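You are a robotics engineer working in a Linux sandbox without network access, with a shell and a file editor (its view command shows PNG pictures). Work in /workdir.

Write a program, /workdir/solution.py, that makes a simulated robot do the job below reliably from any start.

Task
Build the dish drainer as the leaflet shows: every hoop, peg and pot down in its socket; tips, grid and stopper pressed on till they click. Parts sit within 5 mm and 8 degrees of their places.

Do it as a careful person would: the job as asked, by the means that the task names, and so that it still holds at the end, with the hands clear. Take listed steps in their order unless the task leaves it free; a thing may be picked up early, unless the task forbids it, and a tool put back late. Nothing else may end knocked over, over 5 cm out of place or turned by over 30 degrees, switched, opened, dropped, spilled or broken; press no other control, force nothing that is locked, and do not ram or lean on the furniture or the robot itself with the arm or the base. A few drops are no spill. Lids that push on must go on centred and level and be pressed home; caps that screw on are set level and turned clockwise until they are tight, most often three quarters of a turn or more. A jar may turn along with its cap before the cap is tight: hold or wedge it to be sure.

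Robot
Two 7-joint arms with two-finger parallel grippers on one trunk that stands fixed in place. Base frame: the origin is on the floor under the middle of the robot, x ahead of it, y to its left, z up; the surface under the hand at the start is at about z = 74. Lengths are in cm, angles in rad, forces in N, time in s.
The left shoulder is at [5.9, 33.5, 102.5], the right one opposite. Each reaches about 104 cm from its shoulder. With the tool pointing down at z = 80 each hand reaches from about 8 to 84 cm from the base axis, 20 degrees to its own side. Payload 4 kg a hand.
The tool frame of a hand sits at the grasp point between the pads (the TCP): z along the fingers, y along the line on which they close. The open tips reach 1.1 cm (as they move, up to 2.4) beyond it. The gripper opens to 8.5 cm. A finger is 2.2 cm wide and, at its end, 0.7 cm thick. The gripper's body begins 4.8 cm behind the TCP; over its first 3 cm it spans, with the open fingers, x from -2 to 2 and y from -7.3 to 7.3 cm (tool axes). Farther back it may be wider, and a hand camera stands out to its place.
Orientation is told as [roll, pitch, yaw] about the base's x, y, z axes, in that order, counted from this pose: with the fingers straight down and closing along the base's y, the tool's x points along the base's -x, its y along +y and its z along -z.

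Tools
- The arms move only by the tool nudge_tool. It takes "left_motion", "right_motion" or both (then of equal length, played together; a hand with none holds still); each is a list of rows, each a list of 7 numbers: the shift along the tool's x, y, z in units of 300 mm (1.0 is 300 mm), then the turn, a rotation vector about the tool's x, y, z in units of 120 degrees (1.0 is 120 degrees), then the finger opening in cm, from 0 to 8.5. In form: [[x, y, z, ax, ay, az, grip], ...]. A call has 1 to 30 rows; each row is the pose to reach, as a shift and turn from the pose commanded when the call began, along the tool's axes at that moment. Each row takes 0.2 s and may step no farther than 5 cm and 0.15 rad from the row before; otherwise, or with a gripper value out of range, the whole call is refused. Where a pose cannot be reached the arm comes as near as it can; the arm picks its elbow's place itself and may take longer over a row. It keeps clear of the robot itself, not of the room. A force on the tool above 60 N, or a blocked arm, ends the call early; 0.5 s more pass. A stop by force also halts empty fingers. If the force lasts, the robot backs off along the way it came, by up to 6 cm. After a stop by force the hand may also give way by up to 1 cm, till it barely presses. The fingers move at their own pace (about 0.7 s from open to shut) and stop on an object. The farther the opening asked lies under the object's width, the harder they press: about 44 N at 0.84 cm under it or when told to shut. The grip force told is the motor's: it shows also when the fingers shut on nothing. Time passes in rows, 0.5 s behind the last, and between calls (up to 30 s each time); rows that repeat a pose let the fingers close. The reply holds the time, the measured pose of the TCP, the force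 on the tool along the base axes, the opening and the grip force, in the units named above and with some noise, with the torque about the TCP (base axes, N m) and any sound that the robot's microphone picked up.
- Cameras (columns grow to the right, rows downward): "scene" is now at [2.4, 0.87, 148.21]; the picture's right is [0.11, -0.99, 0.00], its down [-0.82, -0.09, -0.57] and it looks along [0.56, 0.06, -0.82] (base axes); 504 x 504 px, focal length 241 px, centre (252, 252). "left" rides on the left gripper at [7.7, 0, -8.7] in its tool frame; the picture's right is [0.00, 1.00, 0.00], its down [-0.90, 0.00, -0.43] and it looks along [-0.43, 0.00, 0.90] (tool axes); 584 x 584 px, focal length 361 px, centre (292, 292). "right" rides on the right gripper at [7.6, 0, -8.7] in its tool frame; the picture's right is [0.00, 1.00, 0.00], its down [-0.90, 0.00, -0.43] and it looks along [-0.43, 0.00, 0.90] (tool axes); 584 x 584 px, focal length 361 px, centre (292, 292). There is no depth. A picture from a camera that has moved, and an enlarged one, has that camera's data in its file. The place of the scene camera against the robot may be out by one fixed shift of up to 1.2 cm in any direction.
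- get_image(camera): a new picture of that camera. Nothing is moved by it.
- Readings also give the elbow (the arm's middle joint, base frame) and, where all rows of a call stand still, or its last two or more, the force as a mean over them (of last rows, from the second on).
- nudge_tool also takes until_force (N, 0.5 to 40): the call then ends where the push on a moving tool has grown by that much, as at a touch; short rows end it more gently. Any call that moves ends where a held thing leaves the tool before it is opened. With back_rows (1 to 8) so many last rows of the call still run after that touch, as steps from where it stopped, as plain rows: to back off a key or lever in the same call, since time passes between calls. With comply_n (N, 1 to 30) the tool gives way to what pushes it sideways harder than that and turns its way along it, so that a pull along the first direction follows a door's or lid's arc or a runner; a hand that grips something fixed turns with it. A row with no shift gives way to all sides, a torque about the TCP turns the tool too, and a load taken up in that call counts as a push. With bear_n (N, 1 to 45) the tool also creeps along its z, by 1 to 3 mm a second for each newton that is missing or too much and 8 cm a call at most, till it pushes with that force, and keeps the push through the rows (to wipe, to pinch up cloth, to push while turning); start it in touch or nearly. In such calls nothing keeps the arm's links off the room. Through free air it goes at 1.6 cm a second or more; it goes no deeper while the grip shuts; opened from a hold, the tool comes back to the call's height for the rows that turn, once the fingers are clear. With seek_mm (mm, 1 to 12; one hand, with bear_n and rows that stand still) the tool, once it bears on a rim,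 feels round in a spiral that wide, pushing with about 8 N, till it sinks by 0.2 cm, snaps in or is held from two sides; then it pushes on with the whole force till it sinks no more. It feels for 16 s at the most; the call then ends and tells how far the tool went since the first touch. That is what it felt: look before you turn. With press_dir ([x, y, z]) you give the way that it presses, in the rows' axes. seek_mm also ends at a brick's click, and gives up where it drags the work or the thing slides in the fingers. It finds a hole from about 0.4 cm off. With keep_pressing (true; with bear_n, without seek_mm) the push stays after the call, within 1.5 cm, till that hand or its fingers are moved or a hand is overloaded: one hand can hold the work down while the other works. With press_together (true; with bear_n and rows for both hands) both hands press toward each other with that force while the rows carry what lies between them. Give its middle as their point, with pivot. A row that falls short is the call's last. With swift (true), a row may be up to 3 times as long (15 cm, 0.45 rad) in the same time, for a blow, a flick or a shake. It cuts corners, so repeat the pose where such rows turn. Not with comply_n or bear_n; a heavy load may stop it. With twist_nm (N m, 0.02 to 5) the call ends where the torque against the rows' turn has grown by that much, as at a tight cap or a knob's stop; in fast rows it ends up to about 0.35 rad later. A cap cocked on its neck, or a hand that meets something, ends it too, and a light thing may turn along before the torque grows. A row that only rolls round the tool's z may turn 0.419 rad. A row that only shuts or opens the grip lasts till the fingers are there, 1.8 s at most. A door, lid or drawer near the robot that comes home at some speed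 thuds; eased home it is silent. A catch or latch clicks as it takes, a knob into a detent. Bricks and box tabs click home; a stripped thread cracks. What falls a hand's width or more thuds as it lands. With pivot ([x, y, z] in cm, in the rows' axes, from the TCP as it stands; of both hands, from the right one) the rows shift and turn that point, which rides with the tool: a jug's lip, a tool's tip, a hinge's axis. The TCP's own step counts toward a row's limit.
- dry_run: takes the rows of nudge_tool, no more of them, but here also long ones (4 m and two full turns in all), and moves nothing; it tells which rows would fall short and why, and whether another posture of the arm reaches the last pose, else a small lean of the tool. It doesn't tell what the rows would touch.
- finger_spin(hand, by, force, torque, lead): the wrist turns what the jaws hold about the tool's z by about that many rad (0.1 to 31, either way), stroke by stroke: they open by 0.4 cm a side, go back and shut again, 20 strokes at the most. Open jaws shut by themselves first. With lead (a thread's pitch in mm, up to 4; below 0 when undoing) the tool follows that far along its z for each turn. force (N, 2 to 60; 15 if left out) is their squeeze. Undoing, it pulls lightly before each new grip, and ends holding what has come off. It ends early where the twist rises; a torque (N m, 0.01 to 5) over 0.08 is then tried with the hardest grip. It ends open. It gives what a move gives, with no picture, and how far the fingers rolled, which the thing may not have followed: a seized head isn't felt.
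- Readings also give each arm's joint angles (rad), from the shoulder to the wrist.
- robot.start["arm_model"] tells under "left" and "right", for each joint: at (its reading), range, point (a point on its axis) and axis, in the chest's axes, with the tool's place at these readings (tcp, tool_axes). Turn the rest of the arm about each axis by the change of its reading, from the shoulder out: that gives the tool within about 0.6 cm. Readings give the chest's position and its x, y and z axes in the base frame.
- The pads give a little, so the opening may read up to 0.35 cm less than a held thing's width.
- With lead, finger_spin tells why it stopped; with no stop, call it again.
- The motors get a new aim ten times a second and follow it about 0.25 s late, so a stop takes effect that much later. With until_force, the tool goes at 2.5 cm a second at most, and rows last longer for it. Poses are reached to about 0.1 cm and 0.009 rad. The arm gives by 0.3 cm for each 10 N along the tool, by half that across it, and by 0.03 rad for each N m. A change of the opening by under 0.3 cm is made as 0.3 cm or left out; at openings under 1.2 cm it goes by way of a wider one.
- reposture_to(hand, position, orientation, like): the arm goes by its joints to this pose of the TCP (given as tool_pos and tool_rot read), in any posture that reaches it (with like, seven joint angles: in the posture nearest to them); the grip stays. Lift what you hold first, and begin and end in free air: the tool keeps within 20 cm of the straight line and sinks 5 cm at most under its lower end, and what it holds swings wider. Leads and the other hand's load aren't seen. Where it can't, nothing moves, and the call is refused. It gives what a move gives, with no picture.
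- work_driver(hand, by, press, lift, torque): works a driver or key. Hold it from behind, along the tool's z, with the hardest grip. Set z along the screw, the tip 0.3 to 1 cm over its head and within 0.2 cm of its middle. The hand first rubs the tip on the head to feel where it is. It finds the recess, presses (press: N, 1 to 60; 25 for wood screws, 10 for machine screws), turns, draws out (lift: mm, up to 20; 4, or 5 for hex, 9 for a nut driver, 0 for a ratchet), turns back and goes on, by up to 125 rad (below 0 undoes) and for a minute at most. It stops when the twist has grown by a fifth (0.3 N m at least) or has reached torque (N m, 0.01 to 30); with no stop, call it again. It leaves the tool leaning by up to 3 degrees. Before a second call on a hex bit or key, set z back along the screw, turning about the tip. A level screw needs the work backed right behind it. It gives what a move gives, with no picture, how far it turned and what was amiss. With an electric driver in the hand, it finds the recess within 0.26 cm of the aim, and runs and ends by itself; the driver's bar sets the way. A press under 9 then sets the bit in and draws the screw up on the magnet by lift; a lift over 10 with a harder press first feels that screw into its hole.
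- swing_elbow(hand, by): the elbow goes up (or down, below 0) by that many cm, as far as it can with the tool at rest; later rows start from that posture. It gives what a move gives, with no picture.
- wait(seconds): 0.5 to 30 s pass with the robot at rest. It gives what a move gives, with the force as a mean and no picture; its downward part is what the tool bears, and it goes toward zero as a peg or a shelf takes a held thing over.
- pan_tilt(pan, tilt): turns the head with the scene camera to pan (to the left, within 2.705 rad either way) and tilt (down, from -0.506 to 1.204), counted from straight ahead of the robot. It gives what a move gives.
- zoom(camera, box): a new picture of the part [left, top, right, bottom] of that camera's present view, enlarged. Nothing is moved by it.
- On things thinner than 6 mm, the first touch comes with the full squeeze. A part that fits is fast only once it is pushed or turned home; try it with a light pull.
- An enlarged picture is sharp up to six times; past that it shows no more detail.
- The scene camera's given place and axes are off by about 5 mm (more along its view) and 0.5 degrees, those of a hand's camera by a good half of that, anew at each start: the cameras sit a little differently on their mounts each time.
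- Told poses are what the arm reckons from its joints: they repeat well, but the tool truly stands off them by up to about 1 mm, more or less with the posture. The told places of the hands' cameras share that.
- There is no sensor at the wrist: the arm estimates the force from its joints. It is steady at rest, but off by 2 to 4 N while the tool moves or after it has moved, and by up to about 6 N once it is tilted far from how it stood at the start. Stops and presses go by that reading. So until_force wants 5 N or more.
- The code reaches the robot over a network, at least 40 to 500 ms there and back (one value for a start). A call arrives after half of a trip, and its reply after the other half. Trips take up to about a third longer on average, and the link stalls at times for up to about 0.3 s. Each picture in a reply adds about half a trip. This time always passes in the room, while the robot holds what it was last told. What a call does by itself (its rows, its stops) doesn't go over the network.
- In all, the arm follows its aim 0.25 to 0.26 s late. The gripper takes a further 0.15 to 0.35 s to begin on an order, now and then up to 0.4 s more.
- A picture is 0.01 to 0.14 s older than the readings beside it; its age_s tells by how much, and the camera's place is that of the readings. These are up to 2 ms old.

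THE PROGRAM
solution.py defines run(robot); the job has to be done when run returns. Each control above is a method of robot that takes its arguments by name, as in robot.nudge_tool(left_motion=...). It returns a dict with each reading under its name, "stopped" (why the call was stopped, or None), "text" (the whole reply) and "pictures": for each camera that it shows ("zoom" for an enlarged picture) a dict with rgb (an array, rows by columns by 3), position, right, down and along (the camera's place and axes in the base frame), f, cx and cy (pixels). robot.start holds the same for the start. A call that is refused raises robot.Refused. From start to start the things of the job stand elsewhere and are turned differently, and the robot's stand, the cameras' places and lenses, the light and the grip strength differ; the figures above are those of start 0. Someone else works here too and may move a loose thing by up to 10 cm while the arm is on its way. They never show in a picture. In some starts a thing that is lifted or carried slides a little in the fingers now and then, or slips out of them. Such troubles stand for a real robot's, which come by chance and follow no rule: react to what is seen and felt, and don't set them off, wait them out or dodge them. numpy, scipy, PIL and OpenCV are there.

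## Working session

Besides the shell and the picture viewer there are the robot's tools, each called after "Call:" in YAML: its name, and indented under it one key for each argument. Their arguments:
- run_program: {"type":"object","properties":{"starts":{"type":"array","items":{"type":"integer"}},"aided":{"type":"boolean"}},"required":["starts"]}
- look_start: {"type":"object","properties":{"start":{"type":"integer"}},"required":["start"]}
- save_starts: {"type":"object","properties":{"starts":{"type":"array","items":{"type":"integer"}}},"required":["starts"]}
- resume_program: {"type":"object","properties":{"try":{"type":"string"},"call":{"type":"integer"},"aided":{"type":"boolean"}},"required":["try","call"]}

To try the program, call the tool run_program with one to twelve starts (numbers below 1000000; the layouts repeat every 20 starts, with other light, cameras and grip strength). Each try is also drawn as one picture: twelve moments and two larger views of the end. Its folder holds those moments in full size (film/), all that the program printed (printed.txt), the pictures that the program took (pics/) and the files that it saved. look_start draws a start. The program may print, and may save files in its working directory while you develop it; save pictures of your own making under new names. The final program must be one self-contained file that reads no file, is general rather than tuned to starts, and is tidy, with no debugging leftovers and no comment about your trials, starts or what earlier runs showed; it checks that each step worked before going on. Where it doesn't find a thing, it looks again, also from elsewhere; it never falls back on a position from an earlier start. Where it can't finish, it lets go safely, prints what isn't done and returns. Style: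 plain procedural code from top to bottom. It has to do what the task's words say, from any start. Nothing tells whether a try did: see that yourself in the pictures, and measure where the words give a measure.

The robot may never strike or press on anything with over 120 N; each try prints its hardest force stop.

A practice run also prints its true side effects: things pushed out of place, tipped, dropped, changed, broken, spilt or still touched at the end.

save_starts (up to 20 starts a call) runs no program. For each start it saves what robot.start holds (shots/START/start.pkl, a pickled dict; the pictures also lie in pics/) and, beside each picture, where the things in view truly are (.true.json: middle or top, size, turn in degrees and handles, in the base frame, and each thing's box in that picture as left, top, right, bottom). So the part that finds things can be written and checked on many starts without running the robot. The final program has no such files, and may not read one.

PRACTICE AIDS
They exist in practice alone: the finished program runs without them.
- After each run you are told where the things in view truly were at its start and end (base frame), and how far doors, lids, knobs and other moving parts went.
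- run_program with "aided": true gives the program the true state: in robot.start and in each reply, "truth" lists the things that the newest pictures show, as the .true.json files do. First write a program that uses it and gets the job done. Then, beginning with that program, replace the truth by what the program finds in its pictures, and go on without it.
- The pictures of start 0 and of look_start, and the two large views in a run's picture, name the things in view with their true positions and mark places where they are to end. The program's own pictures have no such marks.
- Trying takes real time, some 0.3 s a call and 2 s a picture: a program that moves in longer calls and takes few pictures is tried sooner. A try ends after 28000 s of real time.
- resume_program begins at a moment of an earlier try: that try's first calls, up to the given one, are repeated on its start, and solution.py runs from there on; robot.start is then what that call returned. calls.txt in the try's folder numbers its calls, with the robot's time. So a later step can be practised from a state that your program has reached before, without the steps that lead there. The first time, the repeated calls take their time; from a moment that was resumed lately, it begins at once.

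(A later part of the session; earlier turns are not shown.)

```bash
cd /workdir && cat src/job.py
```

```text
# ---------------------------------------------------------------- getting to know the table

def set_base(base):
    """Takes a new pose of the base, with all that is already built on it."""
    for part in seated_parts():
        part["pose"] = base @ inverse(WORLD["base"]) @ part["pose"]
    WORLD["base"] = base


def turn_head(pan):
    order("pan_tilt", pan=pan, tilt=0.9)
    WORLD["head"] = snapshot("scene")
    return WORLD["head"]


def find_base(picture):
    """Finds the base in a head picture, and then its sockets in an enlarged one. Returns the sighting, or None."""
    base = find_base_roughly(picture)
    if base is None:
        return None
    picture = snapshot("scene", apply(base, box_round([0, 0, 1], [19, 14, 1])))
    tries = []
    for guess in (base, base @ pose(rotation=yawed(np.pi))):
        set_base(guess)
        tries.append((*socket_marks(picture, guess, 1.5, 0.06), guess))
    _, marks, base = max(tries, key=lambda attempt: attempt[0])
    note("base", [round(float(t[0]), 2) for t in tries], len(marks))
    if len(marks) < 6:
        return None
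    set_base(fit_base(picture, marks, base))
    return picture, marks


def relocate():
    """Finds the base anew, in case it has been moved."""
    park_both()
    before = WORLD["base"]
    if find_base(snapshot("scene")) is None or gap_between(before, WORLD["base"])[0] < 0.4:
        set_base(before)
    else: note("BASE MOVED", WORLD["base"][:2, 3] - before[:2, 3])


def park_both():
    for hand in SIDE:
        park(hand)


def head_views():
    """Enlarged head pictures that cover the table, with both arms out of the way."""
    park_both()
    return [snapshot("scene", box_round(WORLD["base"][:3, 3] + [x, y, 2], [17, 17, 3]))
            for x in (-10, 18) for y in (-48, -16, 16, 48)]


def overviews(point, count, hands=tuple(SIDE)):
    pictures = []
    for _ in range(count):
        pictures.append(look_at(point, [21, 21, 2], 45, pictures, hands, 0.37))
    return pictures


def explore():
    """Calibrates the cameras on the base and finds the table, the leaflet and the parts. Returns whether it could."""
    for hand in SIDE:
        if reading(hand, "joint angles")[6] < -1.5:
            straighten(hand)
        park(hand)
    wide, sighting = [turn_head(-0.6), turn_head(0.6)], None
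    for pan in (0.05, 0.35, -0.25):
        sighting = sighting or find_base(turn_head(pan))
    if sighting is None:
        return False
    note_grey(sighting[0])
    find_table(wide + [WORLD["head"]])
    WORLD["leaflet"] = find_leaflet(WORLD["head"])
    middle = WORLD["base"][:3, 3]
    pictures, sightings = head_views(), [sighting]
    for hand, side in SIDE.items():
        views = [look_at(middle + 2 * UP, 30, distance, (), [hand], 0.35, side * twist)
                 for distance, twist in ((40, -1.7), (32, -0.55), (40, 0.6), (34, 1.7))]
        note_grey(views[1])
        pictures += overviews(middle + [0, 33 * side, 2], 3, [hand])
        for picture in views + pictures[-3:]:
            marks = socket_marks(picture, WORLD["base"], 3, 0.04)[1]
            sightings += [(picture, marks)] * (len(marks) >= 6)
    calibrate(sightings)
    WORLD["leaflet"] = find_leaflet(WORLD["head"])
    take_stock(pictures)
    WORLD["unexplored"] = False
    for kind in ("tall hoop", "low hoop", "peg", "cutlery pot", "brush pot"):
        while missing(kind) and hunt(kind, middle):
            find_boards()
    return True


def surroundings(kind, frame, margin):
    """The middle of the part at this pose, and the half sizes of a box round it."""
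    points = apply(frame, SURFACE[kind])
    return (points.min(0) + points.max(0)) / 2, np.ptp(points, axis=0) / 2 + [margin, margin, 0]


def examine(part):
    """Looks at a loose part closely from two sides. Returns whether it is there; its pose is then up to date."""
    kind = part["kind"]
    for _ in range(3):
        middle, half = surroundings(kind, part["pose"], 3)
        pictures = []
        for _ in range(2):
            pictures.append(look_at(middle, half, 22 + 1.3 * half.max(), pictures))
        head = snapshot("scene", box_round(middle, half))
        forget(part)
        fits = [rest_pose(kind, "resting", pictures, [part["pose"]])]
        for mode in ("resting", "anyhow"):
            if mode == "resting" or best_of(fits)[0] < SURE[COLOUR[kind]]:
                for frames in itertools.islice(likely_places(kind, mode, pictures + [head], middle), 2):
                    fits.append(rest_pose(kind, mode, pictures, frames))
                    if best_of(fits)[0] > SURE[COLOUR[kind]]:
                        break
        score, frame = best_of(fits)
        note("examined", kind, [round(float(f[0]), 2) for f in fits], *(() if frame is None else (middle_of(kind, frame), round(np.degrees(tilt_of(frame))), truth_gap(kind, frame))))
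        if score < 0.35:
            break
        part.update(pose=frame, examined=True)
        WORLD["parts"].append(part)
        if np.linalg.norm(surroundings(kind, frame, 0)[0] - middle) < 2.5:
            break
    if score < SURE[COLOUR[kind]] - 0.2:
        WORLD["ghosts"].append((kind, middle))
        forget(part)
    return score >= SURE[COLOUR[kind]] - 0.2


def hunt(kind, near):
    """Looks for a missing part: with the head all over the table, then with a hand. Returns the part, or None."""
    note("hunt", kind, near)
    unexplored, WORLD["unexplored"] = WORLD["unexplored"], True
    pictures = head_views()
    relocate()
    known = [id(part) for part in WORLD["parts"]]
    take_stock(pictures)
    part = next((part for part in WORLD["parts"] if part["kind"] == kind and id(part) not in known and examine(part)), None)
    places = WORLD["base"][:3, 3] + [[0, 0, 0], [5, -35, 0], [5, 35, 0], [25, -30, 0], [25, 30, 0]]
    for place in [None, near, *places]:
        if part is None and missing(kind):
            if place is not None:
                pictures += overviews(np.array([place[0], place[1], TABLE + 2]), 2)
            guesses = itertools.islice(likely_places(kind, "resting", pictures), 6)
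            guesses = sorted(guesses, key=lambda frames: np.linalg.norm(middle_of(kind, frames[0]) - near))
            guesses = [new_part(kind, frames[0]) for frames in guesses[:2]]
            part = next((guess for guess in guesses if examine(guess)), None)
    WORLD["unexplored"] = unexplored
    return part


# ---------------------------------------------------------------- taking and letting go

def let_go(opening):
    """Opens the fingers and takes them clear of the part."""
    hand, part, in_hand = (WORLD["held"][key] for key in ("hand", "part", "in_hand"))
    WORLD["held"] = None
    set_fingers(hand, opening)
    here = WORLD["aim"][hand]
    out = way_out(part["kind"], here, inverse(in_hand))
    move(hand, [shifted(here, out), within_reach(hand, shifted(here, 5 * out))], step=1.5)


def holding():
    """Whether the part is still between the fingers. One that slips out is marked as lost where that happened."""
    held = WORLD["held"]
    if held is not None:
        held["part"]["pose"] = tool_pose(held["hand"]) @ held["in_hand"]
        if reading(held["hand"], "opening") < 0.5 or "left the tool" in (WORLD["reading"].get("stopped") or ""):
            note("LOST", held["part"]["kind"], middle_of(held["part"]["kind"], held["part"]["pose"]))
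            held["part"]["lost"] = True
            let_go(open_for(held["part"]["kind"], 0.8))
    return WORLD["held"] is not None


def pick(part, way, lift=3.0):
    """Checks once more where the part is, takes it and lifts it. Returns whether it is in the hand."""
    kind, hand = part["kind"], way["hand"]
    part["pose"] = way["grasp"] @ inverse(way["hold"])
    if not travel(hand, lookout(hand, way["grasp"]), way["opening"]):
        WORLD["shunned"].append((hand, way["grasp"]))
        return False
    views = blockers([snapshot(hand, box_round(*surroundings(kind, part["pose"], 2)))], part)
    prior = belief(part["pose"], [0.5, 0.5, 0.02], [0.01, 0.01, 0.04], pivot=middle_of(kind, part["pose"]))
    frame = fit_part(kind, views, prior, (0.8, 0.5, 0.3, 0.2))
    score, weight = match(kind, views, frame)
    note("before grasp", kind, (frame - part["pose"])[:3, 3], round(score, 2), round(weight, 2), truth_gap(kind, frame))
    if weight > 0.2 and score < 0.4 or gap_between(frame, part["pose"])[0] > 0.8:
        WORLD["shunned"] += [(hand, way["grasp"])] * ("examined" in part)
        return False
    grasp = frame @ way["hold"]
    part["pose"] = frame
    top = apply(frame, SURFACE[kind])[:, 2].max()
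    tips = apply(grasp, [0, 0, finger_length(GRIPS[kind][0])])[2] - 1.1 * abs(grasp[2, 0])
    out = way_out(kind, grasp, way["hold"])
    travel(hand, shifted(grasp, np.clip(top - tips + 0.8, 1.5, 6) * out))
    move(hand, [grasp], step=0.5, rest=1, until_force=9)
    short = (tool_pose(hand) - grasp)[:3, 3] @ out
    if short < 0.4:
        WORLD["held"] = dict(hand=hand, part=part, in_hand=inverse(shifted(grasp, short * out)) @ frame)
        if abs(set_fingers(hand, 0) - GRIPS[kind][0] + 0.1) < 0.45:
            move(hand, [shifted(WORLD["aim"][hand], lift * UP)], step=0.8)
            return holding()
        let_go(way["opening"])
    else:
        move(hand, [shifted(WORLD["aim"][hand], 4 * out)], step=1.5)
    note("missed", kind, short, reading(hand, "opening"))
    WORLD["shunned"].append((hand, grasp))
    return False


def set_down(goal):
    """Lays the held part on the table at the goal, or right below the hand if it cannot get there."""
    hand, part, in_hand = (WORLD["held"][key] for key in ("hand", "part", "in_hand"))
    if goal is not None and travel(hand, shifted(goal, 2.5 * UP) @ inverse(in_hand)):
        goal = goal @ inverse(in_hand)
    else:
        goal = shifted(WORLD["aim"][hand], (TABLE - lowest(part["kind"], tool_pose(hand) @ in_hand)) * UP)
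    if holding():
        move(hand, [goal], step=0.4, until_force=9)
    if holding():
        let_go(open_for(part["kind"], 1.6))


def shove(part):
    """Pushes a part that cannot be taken where it lies out into the open."""
    plan = plan_shove(part)
    note("SHOVE", plan and (plan[0], plan[1][:3, 3], plan[2]))
    if plan is None:
        return
    hand, tool, stroke = plan
    if travel(hand, shifted(tool, 3 * UP), 0.0):
        move(hand, [tool], step=0.4, until_force=8)
        start = shifted(WORLD["aim"][hand], 0.1 * UP)
        move(hand, [start, shifted(start, stroke)], step=0.4, until_force=8)
        moved = (tool_pose(hand) - start)[:3, 3]
        part["pose"] = shifted(part["pose"], 0.8 * moved * [1, 1, 0])
        move(hand, [shifted(WORLD["aim"][hand], 4 * UP - 0.5 * unit(stroke))], step=1.5)


# ---------------------------------------------------------------- seating a part

def anchored_views(hand, middle, half):
    """A hand and a head picture of a place on the base, both tied to the sockets that they show.

    Returns them with the hand's true offset from its told place, or None if the base is not where it was."""
    scene = snapshot("scene", np.r_[box_round(middle, half), apply(WORLD["base"], box_round(UP, [15, 10, 1]))])
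    score, marks = socket_marks(scene, WORLD["base"], 0.8, 0.016)
    if score > 0.2 and len(marks) >= 4:
        set_base(fit_base(scene, marks, WORLD["base"]))
    close = snapshot(hand, box_round(middle, half))
    close_score, close_marks = socket_marks(close, WORLD["base"], 0.6)
    offset = np.zeros(3)
    if close_score > 0.2 and close_marks:
        offset[:2] = least_squares(lambda xy: np.r_[xy / 0.2, socket_misses(
            close, close_marks, WORLD["base"], shifted(eye(close), [*xy, 0])) / 0.04], offset[:2], loss="soft_l1").x
        close["told"], close["arms"] = shifted(close["told"], offset), placed(pose(offset), close["arms"])
    note("  anchor", round(float(score), 2), len(marks), round(float(close_score), 2), len(close_marks), offset[:2], WORLD["base"][:2, 3])
    if max(score, close_score) < 0.2:
        fits = [match(part["kind"], blockers([scene, close], part), part["pose"]) for part in seated_parts()]
        note("  in place", np.round(fits, 1).tolist())
        if sum(weight * (score - 0.3) for score, weight in fits) <= 0:
            return None
    return [close, scene], offset


def refit_seated(part, pictures, rise):
    """Fits a part that should be in its seat, free to lean a little and to rise so far. Returns (score, weight)."""
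    kind, seat = part["kind"], seat_pose(part["place"])
    views = blockers(pictures, part)
    prior = belief(seat, [0.04, 0.04, rise], [0.025, 0.025, 0.005])
    fits = [fit_part(kind, views, prior, (0.6, 0.4, 0.25, 0.2), shifted(seat, lift * UP))
            for lift in ([0, 0.7, 1.4] if rise > 0.3 else [0])]
    part["pose"] = max(fits, key=lambda frame: match(kind, views, frame)[0])
    return match(kind, views, part["pose"])


def stack_of(part):
    """The lowest and the highest of the parts that are pressed together with this one."""
    rider = next((other for other in seated_parts() if carrier_of(other["place"]) is part), part)
    return carrier_of(part["place"]) or part, rider


def knocked_askew(part, pictures):
    """Whether a pot or a peg, with what is pressed on it, sits askew in its socket. Their poses are then up to date."""
    bottom, top = stack_of(part)
    foot, up = shifted(seat_pose(bottom["place"]), 0.3 * UP), pose([0, 0, SEATS[top["place"]][2] - BASE_FLOOR])
    views = blockers(pictures, top)
    prior = belief(foot @ up, [0.15, 0.15, 0.3], [0.2, 0.2, 0.005], pivot=foot[:3, 3])
    leaning = [foot @ pose(rotation=turn(0.17 * yawed(k * np.pi / 4)[0])) @ up for k in range(8)]
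    fits = [fit_part(top["kind"], views, prior, (0.9, 0.6, 0.4, 0.2), frame) for frame in leaning]
    score, frame = best_of([(match(top["kind"], views, frame)[0], frame) for frame in fits])
    note("  askew?", top["kind"], round(score, 2), truth_gap(top["kind"], frame))
    if score < 0.55 or tilt_of(frame) < 0.11:
        return False
    bottom["pose"], top["pose"] = frame @ inverse(up), frame
    return True


def as_shown(part, picture, lean):
    """The part's pose, moved level till it agrees with this one picture."""
    kind, frame = part["kind"], part["pose"]
    prior = belief(frame, [0.5, 0.5, 0.003], [lean, lean, 0.003], pivot=apply(frame, [0, 0, HEIGHT[kind]]))
    return fit_part(kind, blockers([picture], part), prior, (0.4, 0.25, 0.15, 0.15))


def sight_held_part(step, touch):
    """Measures the held part against its seat. Returns the tool pose that would seat it, or None.

    The touch is the tool's height at which a tip was felt to rest on top of its peg, if that is known."""
    hand, part, in_hand = (WORLD["held"][key] for key in ("hand", "part", "in_hand"))
    kind = part["kind"]
    middle, half = surroundings(kind, part["pose"], 2)
    seen = anchored_views(hand, middle - UP, np.maximum(half + UP, [4, 4, 2]))
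    if seen is None:
        return relocate()
    pictures, offset = seen
    tool = shifted(tool_pose(hand), offset)
    expected = part["pose"] = tool @ in_hand
    carrier = carrier_of(step)
    if carrier is not None:
        score = refit_seated(carrier, pictures, 0.03)
        note("  carrier", np.round(score, 2), truth_gap(carrier["kind"], carrier["pose"]))
    views = blockers(pictures, part)
    pads = apply(tool, [0, 0, finger_length(GRIPS[kind][0]) - 0.6])
    axes = yawed(np.arctan2(-tool[0, 1], tool[1, 1]))
    spin = 0.06 if abs(in_hand[1, 1]) > 0.7 else 0.008
    guesses = [(0.0, 0.0, [0.12, 0.04, 0.08], 0.015, (0.5, 0.3, 0.2, 0.15)),
               (0.04, 0.65, [0.12, 0.04, 0.4], 0.02, (0.6, 0.4, 0.2, 0.15)),
               (0.1, 0.0, [0.6, 0.04, 0.6], 0.05 if HEIGHT[kind] < 3 else 0.2, (1.2, 0.8, 0.5, 0.3, 0.2, 0.15))]
    fits = []
    for doubt, slide, shifts, swing, reaches in guesses:
        prior = belief(shifted(expected, -slide * UP), shifts, [0.008, swing, spin], axes, pads)
        frame = fit_part(kind, views, prior, reaches)
        fits.append((match(kind, views, frame)[0] - doubt, frame))
    score, part["pose"] = best_of(fits)
    note("  held", kind, [round(float(f[0]), 2) for f in fits], (part["pose"] - expected)[:3, 3] @ axes, round(gap_between(part["pose"], expected)[1], 2), truth_gap(kind, part["pose"]))
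    seat = seat_pose(step)
    if touch is not None:
        before = part["pose"][:3, 3] - seat[:3, 3]  # dbg
        part["pose"][2, 3] = seat[2, 3] + DEPTH[kind] + tool[2, 3] - touch
        part["pose"] = as_shown(part, pictures[0], 0.003)
        seat[:2, 3] = apply(as_shown(carrier, pictures[0], 0.02), [0, 0, HEIGHT["peg"] - DEPTH[kind]])[:2]
        note("  as shown", part["pose"][:3, 3] - seat[:3, 3] - before, "T", relative_truth(part, carrier, part["pose"][:3, 3] - seat[:3, 3]))
    WORLD["held"]["in_hand"] = inverse(tool) @ part["pose"]
    if score < 0.3:
        return None
    if "hoop" in kind:
        seat = min(spins(kind, seat), key=lambda frame: gap_between(frame, part["pose"])[1])
    else:
        seat = pose(seat[:3, 3], turn(np.cross(part["pose"][:3, 2], seat[:3, 2])) @ part["pose"][:3, :3])
    return shifted(seat @ inverse(WORLD["held"]["in_hand"]), -offset)


def press(hand, force, lowest_height):
    """Pushes straight down from a touch, harder step by step, till it clicks. Returns whether it did."""
    start, clicks, push = tool_pose(hand), WORLD["clicks"], np.zeros(3)
    while WORLD["clicks"] == clicks and push[2] < force and tool_pose(hand)[2, 3] > lowest_height:
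        drift = (start - tool_pose(hand))[:2, 3] + push[:2] / 80
        if move(hand, [shifted(WORLD["aim"][hand], [*drift, -0.36])], step=0.13, pressing=True):
            break
        push = reading(hand, "ft_force") - WORLD["calm"]
    move(hand, [pose(tool_pose(hand)[:3, 3], start[:3, :3])], step=0.5, pressing=True)
    return WORLD["clicks"] > clicks


def touch_down(hand, goal):
    """Goes down gently towards the goal till something is felt. Returns how high above the goal that was."""
    WORLD["calm"] = reading(hand, "ft_force")
    move(hand, [goal], step=0.12, until_force=7.5)
    return tool_pose(hand)[2, 3] - goal[2, 3]


def feel_peg(hand, end):
    """Rests the held tip's rim on its peg, well off centre. Returns the tool's height there, or None."""
    aside = shifted(end, 0.65 * unit(end[:3, 1] * [1, 1, 0]) + DEPTH["tip"] * UP)
    move(hand, [shifted(aside, 0.6 * UP)], rest=1)
    miss = touch_down(hand, shifted(aside, -0.6 * UP)) - 0.6
    note("  felt", round(miss, 2))
    move(hand, [shifted(WORLD["aim"][hand], 0.8 * UP)], step=0.5)
    return aside[2, 3] + miss if abs(miss) < 0.4 else None


def insert(step, goal):
    """Brings the held part over its seat, lines it up and puts it in. Returns whether it was let go there."""
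    hand, part = WORLD["held"]["hand"], WORLD["held"]["part"]
    kind, depth = part["kind"], DEPTH[part["kind"]]
    early = goal[2, 3] - seat_pose(step)[2, 3]
    end = shifted(goal, -early * UP) @ inverse(WORLD["held"]["in_hand"])
    clearing = (depth + 1.5) * UP - 1.5 * (kind == "tip") * unit(end[:3, 0] * [1, 1, 0])
    misses, touch = 0, None
    for _ in range(10):
        hover = shifted(end, clearing)
        arrived = travel(hand, hover)
        if not holding() or not arrived:
            return False
        end = sight_held_part(step, touch)
        if end is None:
            return False
        distance, swing = gap_between(shifted(end, clearing), hover)
        note("  correction", (shifted(end, clearing) - hover)[:3, 3], round(swing, 3))
        if distance > 0.9 or swing > 0.06:
            touch = None
            continue
        if kind == "tip" and touch is None:
            touch = feel_peg(hand, end)
            continue
        nudge = 0.2 * (misses > 1) * np.array([np.cos(2.2 * misses), np.sin(2.2 * misses), 0])
        move(hand, [shifted(end, nudge + (depth + 0.45) * UP)], rest=1)
        clicks = WORLD["clicks"]
        overshoot = 0.4 * (early < 0.1)
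        left = touch_down(hand, shifted(end, nudge + (early - overshoot) * UP)) + early - overshoot
        note("  inserted", kind, "left", round(left, 2))
        if not holding():
            return False
        entered = left < max(0.7 * depth, depth - 0.11 if kind in CLICKS else 0, early + 0.15)
        if kind in CLICKS and WORLD["clicks"] == clicks and (entered or kind != "tip" and left < depth + 0.2):
            press(hand, 48 if entered else 22, end[2, 3] - (0.8 if kind == "stopper" else 0.35))
        if entered or WORLD["clicks"] > clicks:
            part.update(place=step, clicked=WORLD["clicks"] > clicks)
            note("  clicked", part["clicked"], round(tool_pose(hand)[2, 3] - end[2, 3], 2))
            part["pose"] = seat_pose(step)
            let_go(GRIPS[kind][0] + 0.6)
            return True
        misses += 1
        if left > depth + 0.15 or misses % 3 == 0:
            touch = None
        move(hand, [shifted(WORLD["aim"][hand], 0.8 * UP)], step=0.5)
    return False


def press_home(part, force):
    """Presses a part that sits in its seat with the fingertips."""
    kind = part["kind"]
    opening = 4.3 if GRIPS[kind][0] > 5 else 0.0
    touch = plan_touch(apply(part["pose"], [0, 0, HEIGHT[kind]]), opening, part, UP, 2000)
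    if touch is None:
        return
    hand, tool = touch
    if not travel(hand, shifted(tool, 1.6 * UP), opening):
        WORLD["shunned"].append(touch)
        return
    clicks = WORLD["clicks"]
    deepest = tool[2, 3] + seat_pose(part["place"])[2, 3] - part["pose"][2, 3] - 0.6
    touch_down(hand, shifted(tool, (deepest - tool[2, 3]) * UP))
    if WORLD["clicks"] == clicks:
        press(hand, force, deepest)
    part["clicked"] |= WORLD["clicks"] > clicks
    note("  pressed", kind, part["clicked"], round(tool_pose(hand)[2, 3] - deepest - 0.6, 2))
    move(hand, [shifted(WORLD["aim"][hand], 2 * UP)], step=1.0)


def stand_up(part):
    """Takes hold of a part that sits askew in its socket, or of what is pressed on it, and sets it straight."""
    bottom, part = stack_of(part)
    kind, upright = part["kind"], WORLD["base"] @ pose(SEATS[part["place"]])
    angles = np.abs(holds(kind)[1])
    way = plan_transfer(part, spins(kind, upright), np.zeros(1), np.where(angles > 0.9, np.inf, angles), 20)
    note("STAND UP", kind, way and way["hand"])
    if way is None or not pick(part, way, 0.0):
        return
    straight = pose(upright[:3, 3], turn(np.cross(part["pose"][:3, 2], UP)) @ part["pose"][:3, :3])
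    end = straight @ inverse(WORLD["held"]["in_hand"])
    move(way["hand"], subdivide(WORLD["aim"][way["hand"]], [shifted(end, 0.5 * UP)], 0.3, 0.03), until_force=25)
    touch_down(way["hand"], shifted(end, -0.4 * UP))
    let_go(GRIPS[kind][0] + 0.6)
    for member in (bottom, part):
        member["pose"] = seat_pose(member["place"])


def check_seated(part):
    """Looks at a part in its seat and notes if it is askew. Returns how high it stands, or None if it is not there."""
    kind, step = part["kind"], part["place"]
    middle, half = surroundings(kind, seat_pose(step), 2.5)
    half, earlier = np.maximum(half + UP, [5, 5, 2]), []
    for attempt in range(3):
        hand = WORLD["busy"]
        if attempt or hand is None or np.linalg.norm(tool_pose(hand)[:3, 3] - middle) > 15:
            earlier.append(look_at(middle, half, 28, earlier))
            hand = earlier[-1]["camera"]
        seen = anchored_views(hand, middle, half)
        if seen is None:
            relocate()
            middle = surroundings(kind, seat_pose(step), 0)[0]
            continue
        score, weight = refit_seated(part, seen[0], 0.5)
        part["askew"] = score < 0.6 and "hoop" not in kind and kind != "stopper" and knocked_askew(part, seen[0])
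        rise = part["pose"][2, 3] - seat_pose(step)[2, 3]
        note("checked", step, round(score, 2), round(weight, 2), "rise", round(rise, 2), truth_gap(kind, part["pose"]))
        if score > 0.45 and weight > 0.3 or part["askew"]:
            return rise
    return None


def next_part(kind, near, trusted):
    """The loose part of the kind to take next, with its pose checked; a missing one comes first. None if there is none."""
    for _ in range(3):
        if missing(kind) and kind not in WORLD["given up"]:
            part = hunt(kind, near)
            if part is not None:
                return part
            WORLD["given up"].add(kind)
        loose = [part for part in WORLD["parts"] if part["kind"] == kind and part["place"] is None]
        if not loose:
            return hunt(kind, near)
        part = min(loose, key=lambda part: (part["failures"] // 2, np.linalg.norm(middle_of(kind, part["pose"]) - near)))
        if trusted and stands_in_holder(kind, part["pose"]) or examine(part):
            return part
        near = middle_of(kind, part["pose"])
        WORLD["given up"].discard(kind)
    return None


def install(step):
    """Does one step of the leaflet. Returns whether its part is seen and felt to be home."""
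    kind = step[0]
    if kind in CARRIER and carrier_of(step) is None:
        return False
    WORLD["shunned"] = []
    last_seen, detours, presses = seat_pose(step)[:3, 3], 0, 0
    for attempt in range(14):
        note("==", step, attempt, WORLD["reading"]["time_s"])
        part = part_at(step)
        if part is not None:
            rise = check_seated(part)
            if rise is None:
                part.update(place=None, lost=True)
            elif part["askew"]:
                stand_up(part)
            elif rise < 0.3 and (kind not in CLICKS or part["clicked"] or presses > 1):
                return True
            elif presses > 2:
                return False
            else:
                presses += 1
                press_home(part, 50 if kind in CLICKS else 12 * presses)
        else:
            part = next_part(kind, last_seen, attempt == 0)
            if part is None:
                return False
            way = choose_way(part, step, detours)
            note("way", way and (way["hand"], way["detour"], round(float(way["cost"]), 1), "lean", np.degrees(np.arccos([-way["grasp"][2, 2], -way["end"][2, 2]])).round(), "to", round(np.degrees(tilt_of(way["goal"])))))
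            if way is None or not pick(part, way):
                part["failures"] += 1
                stuck = way is None and not WORLD["shunned"]
                if stuck or part["failures"] % 4 == 0 and "lost" not in part and examine(part):
                    shove(part)
                elif way is None:
                    park_both()
                    WORLD["shunned"] = []
            elif way["detour"]:
                set_down(way["goal"])
                detours += 1
            elif not insert(step, way["goal"]) and holding():
                set_down(plan_release(*table_goals(part, step)))
            if "lost" in part and gap_between(part["pose"], seat_pose(step))[0] < DEPTH[kind] + 2:
                del part["lost"]
                part.update(place=step, clicked=False, pose=seat_pose(step))
        last_seen = middle_of(kind, part["pose"])
        if "lost" in part:
            forget(part)
            WORLD["ghosts"], presses = [], 0
            WORLD["given up"].discard(kind)
    return False


def doubtful_steps():
    """The steps whose parts are not plainly home in a head picture of the whole drainer."""
    park_both()
    picture = snapshot("scene", apply(WORLD["base"], box_round(6 * UP, [17, 12, 6])))
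    steps = []
    for step in SEATS:
        part = part_at(step)
        score, weight = refit_seated(part, [picture], 0.03) if part else (0.0, 1.0)
        note("  final", step, round(score, 2), round(weight, 2))
        if weight > 0.2 and score < 0.45:
            steps.append(step)
    return steps


def run(robot):
    take_over(robot)
    set_up_cameras()
    done = set()
    try:
        if explore():
            for step in SEATS:
                if install(step):
                    done.add(step)
            done.difference_update(doubtful_steps())
            for step in SEATS:
                if step not in done and install(step):
                    done.add(step)
    except robot.Refused as refusal:
        print("The robot refused:", refusal)
        if holding():
            set_down(None)
    park_both()
    for kind, k in SEATS:
        if (kind, k) not in done:
            print("Not done:", kind, k + 1)
    summary()
```

```bash
cd /workdir && cat src/head.py src/shapes.py
```

```text
"""Builds the dish drainer in the order of its leaflet. Lengths are in cm, angles in rad, forces in N."""

import contextlib
import functools
import itertools
import re

import cv2
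import numpy as np
from scipy.ndimage import maximum_filter1d
from scipy.optimize import least_squares
from scipy.spatial.transform import Rotation

WORLD = {}
SIDE = {"left": 1, "right": -1}
TABLE = 74.0
FINGERS_DOWN = np.diag([-1.0, 1.0, -1.0])
CUBE = np.array(list(itertools.product((-1.0, 1.0), repeat=3)))
UP = np.array([0.0, 0.0, 1.0])
SHOULDER = {hand: np.array([6.0, 33.5 * side, 102.5]) for hand, side in SIDE.items()}
UPPER_ARM, FOREARM, WRIST = 42.1, 31.4, 31.0
ELBOW_UP_POSTURE = [-0.5, 0.25, 0.35, 1.6, -0.1, 1.3, 0.55]

# The base, with x towards its pot rings. A socket is (middle of its top, inner and outer radius of its top).
BASE_HALF = np.array([16.5, 12.0])
BASE_FLOOR = 0.7
SOCKETS = {("hoop", k, side): (np.array([-13.8 + 3.5 * k, 4.0 + 4.5 * side, 2.6]), 0.66, 0.87)
           for k in range(6) for side in (-1, 1)}
SOCKETS.update({("peg", k): (np.array([-12.5 + 7.5 * k, -7.8, 2.6]), 0.79, 1.015) for k in range(3)})
SOCKETS[("drain",)] = (np.array([11.7, -8.5, 1.63]), 1.02, 1.35)
SOCKETS[("ring", 0)] = (np.array([11.7, 6.8, 2.37]), 2.88, 3.14)
SOCKETS[("ring", 1)] = (np.array([11.7, -1.2, 2.37]), 2.88, 3.14)

# The boards that hold the hoops and the pegs, with x away from the robot. A holder is (x, y, radius).
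BOARD_HALF = np.array([16.0, 12.0])
BOARD_TOP = 0.8
HOOP_HOLDERS = [(x, y, 0.75) for x in (-12, -3, 3, 12) for y in (-7.5, 0, 7.5)]
PEG_HOLDERS = [(x, 0, 0.85) for x in (-11.5, -5.33, 0.85)]
LEAFLET_LEAN = np.eye(4)
LEAFLET_LEAN[:3, :3] = Rotation.from_rotvec([0, 0.52, 0]).as_matrix()

# Each kind of part: how many there are, its colour, and the tilts in degrees at which it can lie at rest.
COUNTS = {"stopper": 1, "tall hoop": 3, "low hoop": 3, "peg": 3, "tip": 3, "cutlery pot": 1, "grid": 1, "brush pot": 1}
COLOUR = {"stopper": "black", "tall hoop": "white", "low hoop": "teal", "peg": "white", "tip": "orange",
          "cutlery pot": "white", "grid": "teal", "brush pot": "teal"}
RESTS = {"stopper": (0, 53, 113, 180), "tall hoop": (0, 90), "low hoop": (0, 90), "peg": (0, 90),
         "tip": (0, 90, 135, 180), "cutlery pot": (0, 90, 180), "grid": (0,), "brush pot": (0, 90, 180)}
SEARCH_ORDER = [("low hoop", "standing"), ("tall hoop", "standing"), ("cutlery pot", "resting"), ("peg", "standing")]
SEARCH_ORDER += [(kind, "resting") for kind in ("brush pot", "grid", "tip", "stopper", "low hoop", "tall hoop", "peg")]
# A match above this leaves no doubt about a part of the colour.
SURE = {"white": 0.68, "black": 0.75, "teal": 0.75, "orange": 0.8}
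# The opening of a hollow part: (its height, the way it faces along the axis, inner and outer radius of its rim).
MOUTH = {"tip": (0.0, -1, 0.55, 1.05), "cutlery pot": (9.8, 1, 2.35, 2.65), "brush pot": (6.6, 1, 2.35, 2.65)}

# The leaflet's steps, in order: where each part's foot ends on the base, and how deep each kind goes in.
SEATS = {("stopper", 0): (11.7, -8.5, 0.78)}
SEATS.update({("tall hoop", k): (-13.8 + 3.5 * k, 4.0, 0.7) for k in range(3)})
SEATS.update({("low hoop", k): (-3.3 + 3.5 * k, 4.0, 0.7) for k in range(3)})
SEATS.update({("peg", k): (-12.5 + 7.5 * k, -7.8, 0.7) for k in range(3)})
SEATS.update({("tip", k): (-12.5 + 7.5 * k, -7.8, 10.7) for k in range(3)})
SEATS.update({("cutlery pot", 0): (11.7, 6.8, 0.7), ("grid", 0): (11.7, 6.8, 9.65), ("brush pot", 0): (11.7, -1.2, 0.7)})
DEPTH = {"stopper": 0.85, "tall hoop": 1.9, "low hoop": 1.9, "peg": 1.9, "tip": 0.8,
         "cutlery pot": 1.67, "grid": 0.85, "brush pot": 1.67}
CARRIER = {"tip": "peg", "grid": "cutlery pot"}
CLICKS = ("stopper", "tip", "grid")
# Where the pads take a part: (its width, the stretch of its height that has this width, the heights to aim at).
GRIPS = {"stopper": (1.56, (1.6, 2.55), (2.0, 2.35)), "tall hoop": (1.2, (2.0, 9.0), (7.0,)),
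         "low hoop": (1.2, (2.0, 5.7), (4.4,)), "peg": (1.44, (2.0, 10.0), (8.8, 7.3)),
         "tip": (2.1, (0.0, 1.35), (0.7,)), "cutlery pot": (5.3, (0.2, 9.8), (8.6, 7.2)),
         "grid": (6.0, (0.0, 1.25), (0.65,)), "brush pot": (5.3, (0.2, 6.6), (5.4, 4.2))}
# The most that a part may lean when it is let go and still fall upright.
RIGHTS_ITSELF = {"stopper": 10, "tip": 30, "cutlery pot": 0, "grid": 55, "brush pot": 0}


# ---------------------------------------------------------------- shapes
# A piece is a convex body of revolution: (frame, rings), each ring a height and a radius.
# A solid is an upright slab with rounded corners: (frame, half sizes of its core, corner radius).

def frame_along(origin, axis):
    """A frame with its z along the axis and its y level."""
    axis = unit(axis)
    return pose(origin, yawed(np.arctan2(axis[1], axis[0])) @ turn([0, np.arccos(np.clip(axis[2], -1, 1)), 0]))


def lathe(*rings):
    return np.eye(4), np.array(rings, float)


def rod(start, end, radius):
    length = np.linalg.norm(np.subtract(end, start))
    return frame_along(start, np.subtract(end, start)), np.array([[0, radius], [length, radius]])


def hoop_pieces(height):
    bend = [(2.25 + 2.25 * np.cos(a), height - 2.85 + 2.25 * np.sin(a)) for a in np.linspace(0, np.pi / 2, 4)]
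    line = [(0, y, z) for y, z in [(4.5, 1.9)] + bend + [(-y, z) for y, z in bend[::-1]] + [(-4.5, 1.9)]]
    return ([rod((0, y, 0), (0, y, 1.9), 0.42) for y in (-4.5, 4.5)]
            + [rod(a, b, 0.6) for a, b in zip(line, line[1:])])


def piece_points(piece, count=32):
    frame, rings = piece
    angles = np.arange(count) * 2 * np.pi / count
    return apply(frame, np.concatenate([np.c_[r * np.cos(angles), r * np.sin(angles), np.full(count, z)]
                                        for z, r in rings]))


def piece_solid(piece):
    frame, rings = piece
    low, high = rings[0, 0], rings[-1, 0]
    return frame @ pose([0, 0, (low + high) / 2]), np.array([0, 0, (high - low) / 2]), rings[:, 1].max()


def block(low, high, radius=0.0):
    low, high = np.minimum(low, high), np.maximum(low, high)
    return pose((low + high) / 2), (high - low) / 2 - [radius, radius, 0], radius


def placed(frame, solids):
    return [(frame @ own, half, radius) for own, half, radius in solids]


def packed(solids):
    frames, halves, radii = (np.array(column, np.float32) for column in zip(*solids))
    return frames[:, :3, :3], -np.einsum("ni,nij->nj", frames[:, :3, 3], frames[:, :3, :3]), halves, radii


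def distances(pack, points):
    """Signed distance of each point (columns) from each solid (rows)."""
    rotations, shifts, halves, radii = pack
    beyond = np.abs(np.asarray(points, np.float32) @ rotations + shifts[:, None]) - halves[:, None]
    x, y, z = beyond[..., 0], beyond[..., 1], beyond[..., 2]
    side = np.hypot(np.maximum(x, 0), np.maximum(y, 0)) + np.minimum(np.maximum(x, y), 0) - radii[:, None]
    return np.hypot(np.maximum(side, 0), np.maximum(z, 0)) + np.minimum(np.maximum(side, z), 0)


def piece_surface(piece, spacing):
    frame, rings = piece
    profile = np.r_[[[rings[0, 0], 0]], rings, [[rings[-1, 0], 0]]]
    steps = [np.linspace(a, b, int(np.linalg.norm(b - a) / spacing) + 1, endpoint=False)
             for a, b in zip(profile, profile[1:])]
    return np.concatenate([piece_points((frame, [ring]), int(6.3 * ring[1] / spacing) + 2)
                           for ring in np.concatenate(steps)])


PIECES = {
    "stopper": [lathe((0, 0.63), (0.12, 0.75), (0.85, 0.75)), lathe((0.85, 1.4), (1.15, 1.4)),
                lathe((1.15, 0.7), (2.5, 0.78), (2.7, 0.6))],
    "tall hoop": hoop_pieces(11.47),
    "low hoop": hoop_pieces(8.17),
    "peg": [lathe((0, 0.42), (0.12, 0.52), (1.9, 0.52)), lathe((1.9, 0.72), (10.0, 0.72)),
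            lathe((10.0, 0.47), (10.7, 0.47), (10.8, 0.37))],
    "tip": [lathe((0, 1.05), (0.85, 1.05), (1.35, 1.0), (1.88, 0.56))],
    "cutlery pot": [lathe((0, 2.47), (0.2, 2.65), (9.8, 2.65))],
    "grid": [lathe((0, 3.0), (0.85, 3.0), (1.25, 2.95))],
    "brush pot": [lathe((0, 2.47), (0.2, 2.65), (6.6, 2.65))],
}
CLOUDS = {kind: [piece_points(piece) for piece in pieces] for kind, pieces in PIECES.items()}
HEIGHT = {kind: np.concatenate(clouds)[:, 2].max() for kind, clouds in CLOUDS.items()}
SURFACE = {kind: np.concatenate([piece_surface(piece, 0.4 if HEIGHT[kind] < 3 else 0.8) for piece in pieces])
           for kind, pieces in PIECES.items()}


def finger_length(opening):
    """How far the fingertips reach beyond the TCP."""
    return np.sqrt(5.75 ** 2 - (opening / 2 - 0.57) ** 2) - 3.3


def gripper_solids(opening):
    """Fingers, links, body, wrist and, last, the camera, in the tool frame."""
    w, tip = opening / 2, finger_length(opening)
    solids = []
    for s in (-1, 1):
        solids += [block([-1.1, s * w, tip - 3.75], [1.1, s * (w + 0.75), tip]),
                   block([-1.1, s * (w + 0.75), tip - 3.75], [1.1, s * (w + 1.5), tip - 1.7]),
                   block([-1.4, s * (w + 0.2), tip - 4.4], [1.4, s * (w + 2.3), tip - 3.75]),
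                   block([-1.95, s * (w + 0.2), -4.8], [1.95, s * (w + 3.1), tip - 4.4])]
    near, far = max(w + 3.1, 4.8), max(w + 2.8, 6.0)
    return solids + [block([-1.95, -near, -6.3], [1.95, near, -4.8]),
                     block([-1.95, -far, -10.5], [1.95, far, -6.3]),
                     block([-3.9, -3.9, -25], [3.9, 3.9, -7.8], 3.9),
                     block([-5.5, -5.5, -36], [5.5, 5.5, -25], 5.5),
                     block([-5.7, -1.4, -13.3], [-3, 1.4, -8.3]),
                     block([3, -4.5, -19], [7.6, 4.5, -13.5]),
                     block([4.5, -1.4, -13.5], [9.8, 1.4, -7.7])]


def robot_solids(hand, tool, opening, elbow):
    wrist = apply(tool, [0, 0, -WRIST])
    return ([piece_solid(rod(SHOULDER[hand], elbow, 6.0)), piece_solid(rod(elbow, wrist, 5.5))]
            + placed(tool, gripper_solids(opening)))


def arm_solids(hand):
    return robot_solids(hand, tool_pose(hand), reading(hand, "opening"), reading(hand, "elbow"))


def part_solids(kind, frame):
    return placed(frame, [piece_solid(piece) for piece in PIECES[kind]])


def middle_of(kind, frame):
    return apply(frame, [0, 0, HEIGHT[kind] / 2])


def lowest(kind, frame):
    return apply(frame, np.concatenate(CLOUDS[kind]))[:, 2].min()


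def tilt_of(frame):
    return np.arccos(np.clip(frame[2, 2], -1, 1))


def fixture_solids():
    """The base with its sockets, the table, the boards and the leaflet."""
    table = block([-50, -150, TABLE - 10], [200, 150, TABLE])
    if WORLD["base"] is None:
        return [table]
    solids = [block([*-BASE_HALF, 0], [*BASE_HALF, BASE_FLOOR], 1.5)]
    for s in (-1, 1):
        solids += [block([-BASE_HALF[0] + 1, s * BASE_HALF[1], 0], [BASE_HALF[0] - 1, s * (BASE_HALF[1] - 0.4), 1.5]),
                   block([s * BASE_HALF[0], -BASE_HALF[1] + 1, 0], [s * (BASE_HALF[0] - 0.4), BASE_HALF[1] - 1, 1.5])]
    for name, ((x, y, z), _, r) in SOCKETS.items():
        if name[0] == "ring":
            wall = [block([r - 0.48, -0.75, 0], [r - 0.03, 0.75, z])]
            solids += [placed(pose([x, y, 0], yawed(k * np.pi / 6)), wall)[0] for k in range(12)]
        else:
            solids.append(block([x - r, y - r, 0], [x + r, y + r, z], r))
    solids = placed(WORLD["base"], solids) + [table]
    for frame, holders in WORLD["boards"].values():
        solids += placed(frame, [block([*-BOARD_HALF, 0], [*BOARD_HALF, BOARD_TOP], 1.0)]
                         + [block([x - r, y - r, 0], [x + r, y + r, 2.4], r) for x, y, r in holders])
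    return solids + leaflet_solids()


def leaflet_solids():
    if WORLD["leaflet"] is None:
        return []
    return (placed(WORLD["leaflet"] @ LEAFLET_LEAN, [block([-0.4, -21.5, 0], [1.5, 21.5, 30.5])])
            + placed(WORLD["leaflet"], [block([0, -21.5, 0], [16, 21.5, 1])]))


def scene_solids(leave_out=None):
    """Everything known to stand on the table."""
    return fixture_solids() + [solid for part in WORLD["parts"] if part is not leave_out
                               for solid in part_solids(part["kind"], part["pose"])]


def floor_height(points):
    """Height of the table, a board or the base's floor under these points."""
    heights = np.full(np.shape(points)[:-1], TABLE)
    plates = [(frame, BOARD_HALF, BOARD_TOP) for frame, _ in WORLD["boards"].values()]
    for frame, half, top in plates + [(WORLD["base"], BASE_HALF, BASE_FLOOR)]:
        heights[(np.abs(apply(inverse(frame), points)[..., :2]) < half).all(-1)] = TABLE + top
    return heights


def surface_points(half, radius, spacing):
    """Points all over a solid's surface, in its own frame."""
    size = half + [radius, radius, 0]
    counts = np.ceil(2 * size / spacing).astype(int) + 1
    grid = np.stack(np.meshgrid(*(np.linspace(-1, 1, count) for count in counts), indexing="ij"), -1).reshape(-1, 3)
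    points = grid[np.abs(grid).max(1) > 0.999] * size
    core = np.clip(points[:, :2], -half[:2], half[:2])
    out = points[:, :2] - core
    points[:, :2] = core + out * np.minimum(1, radius / (np.linalg.norm(out, axis=1, keepdims=True) + 1e-9))
    return points
```

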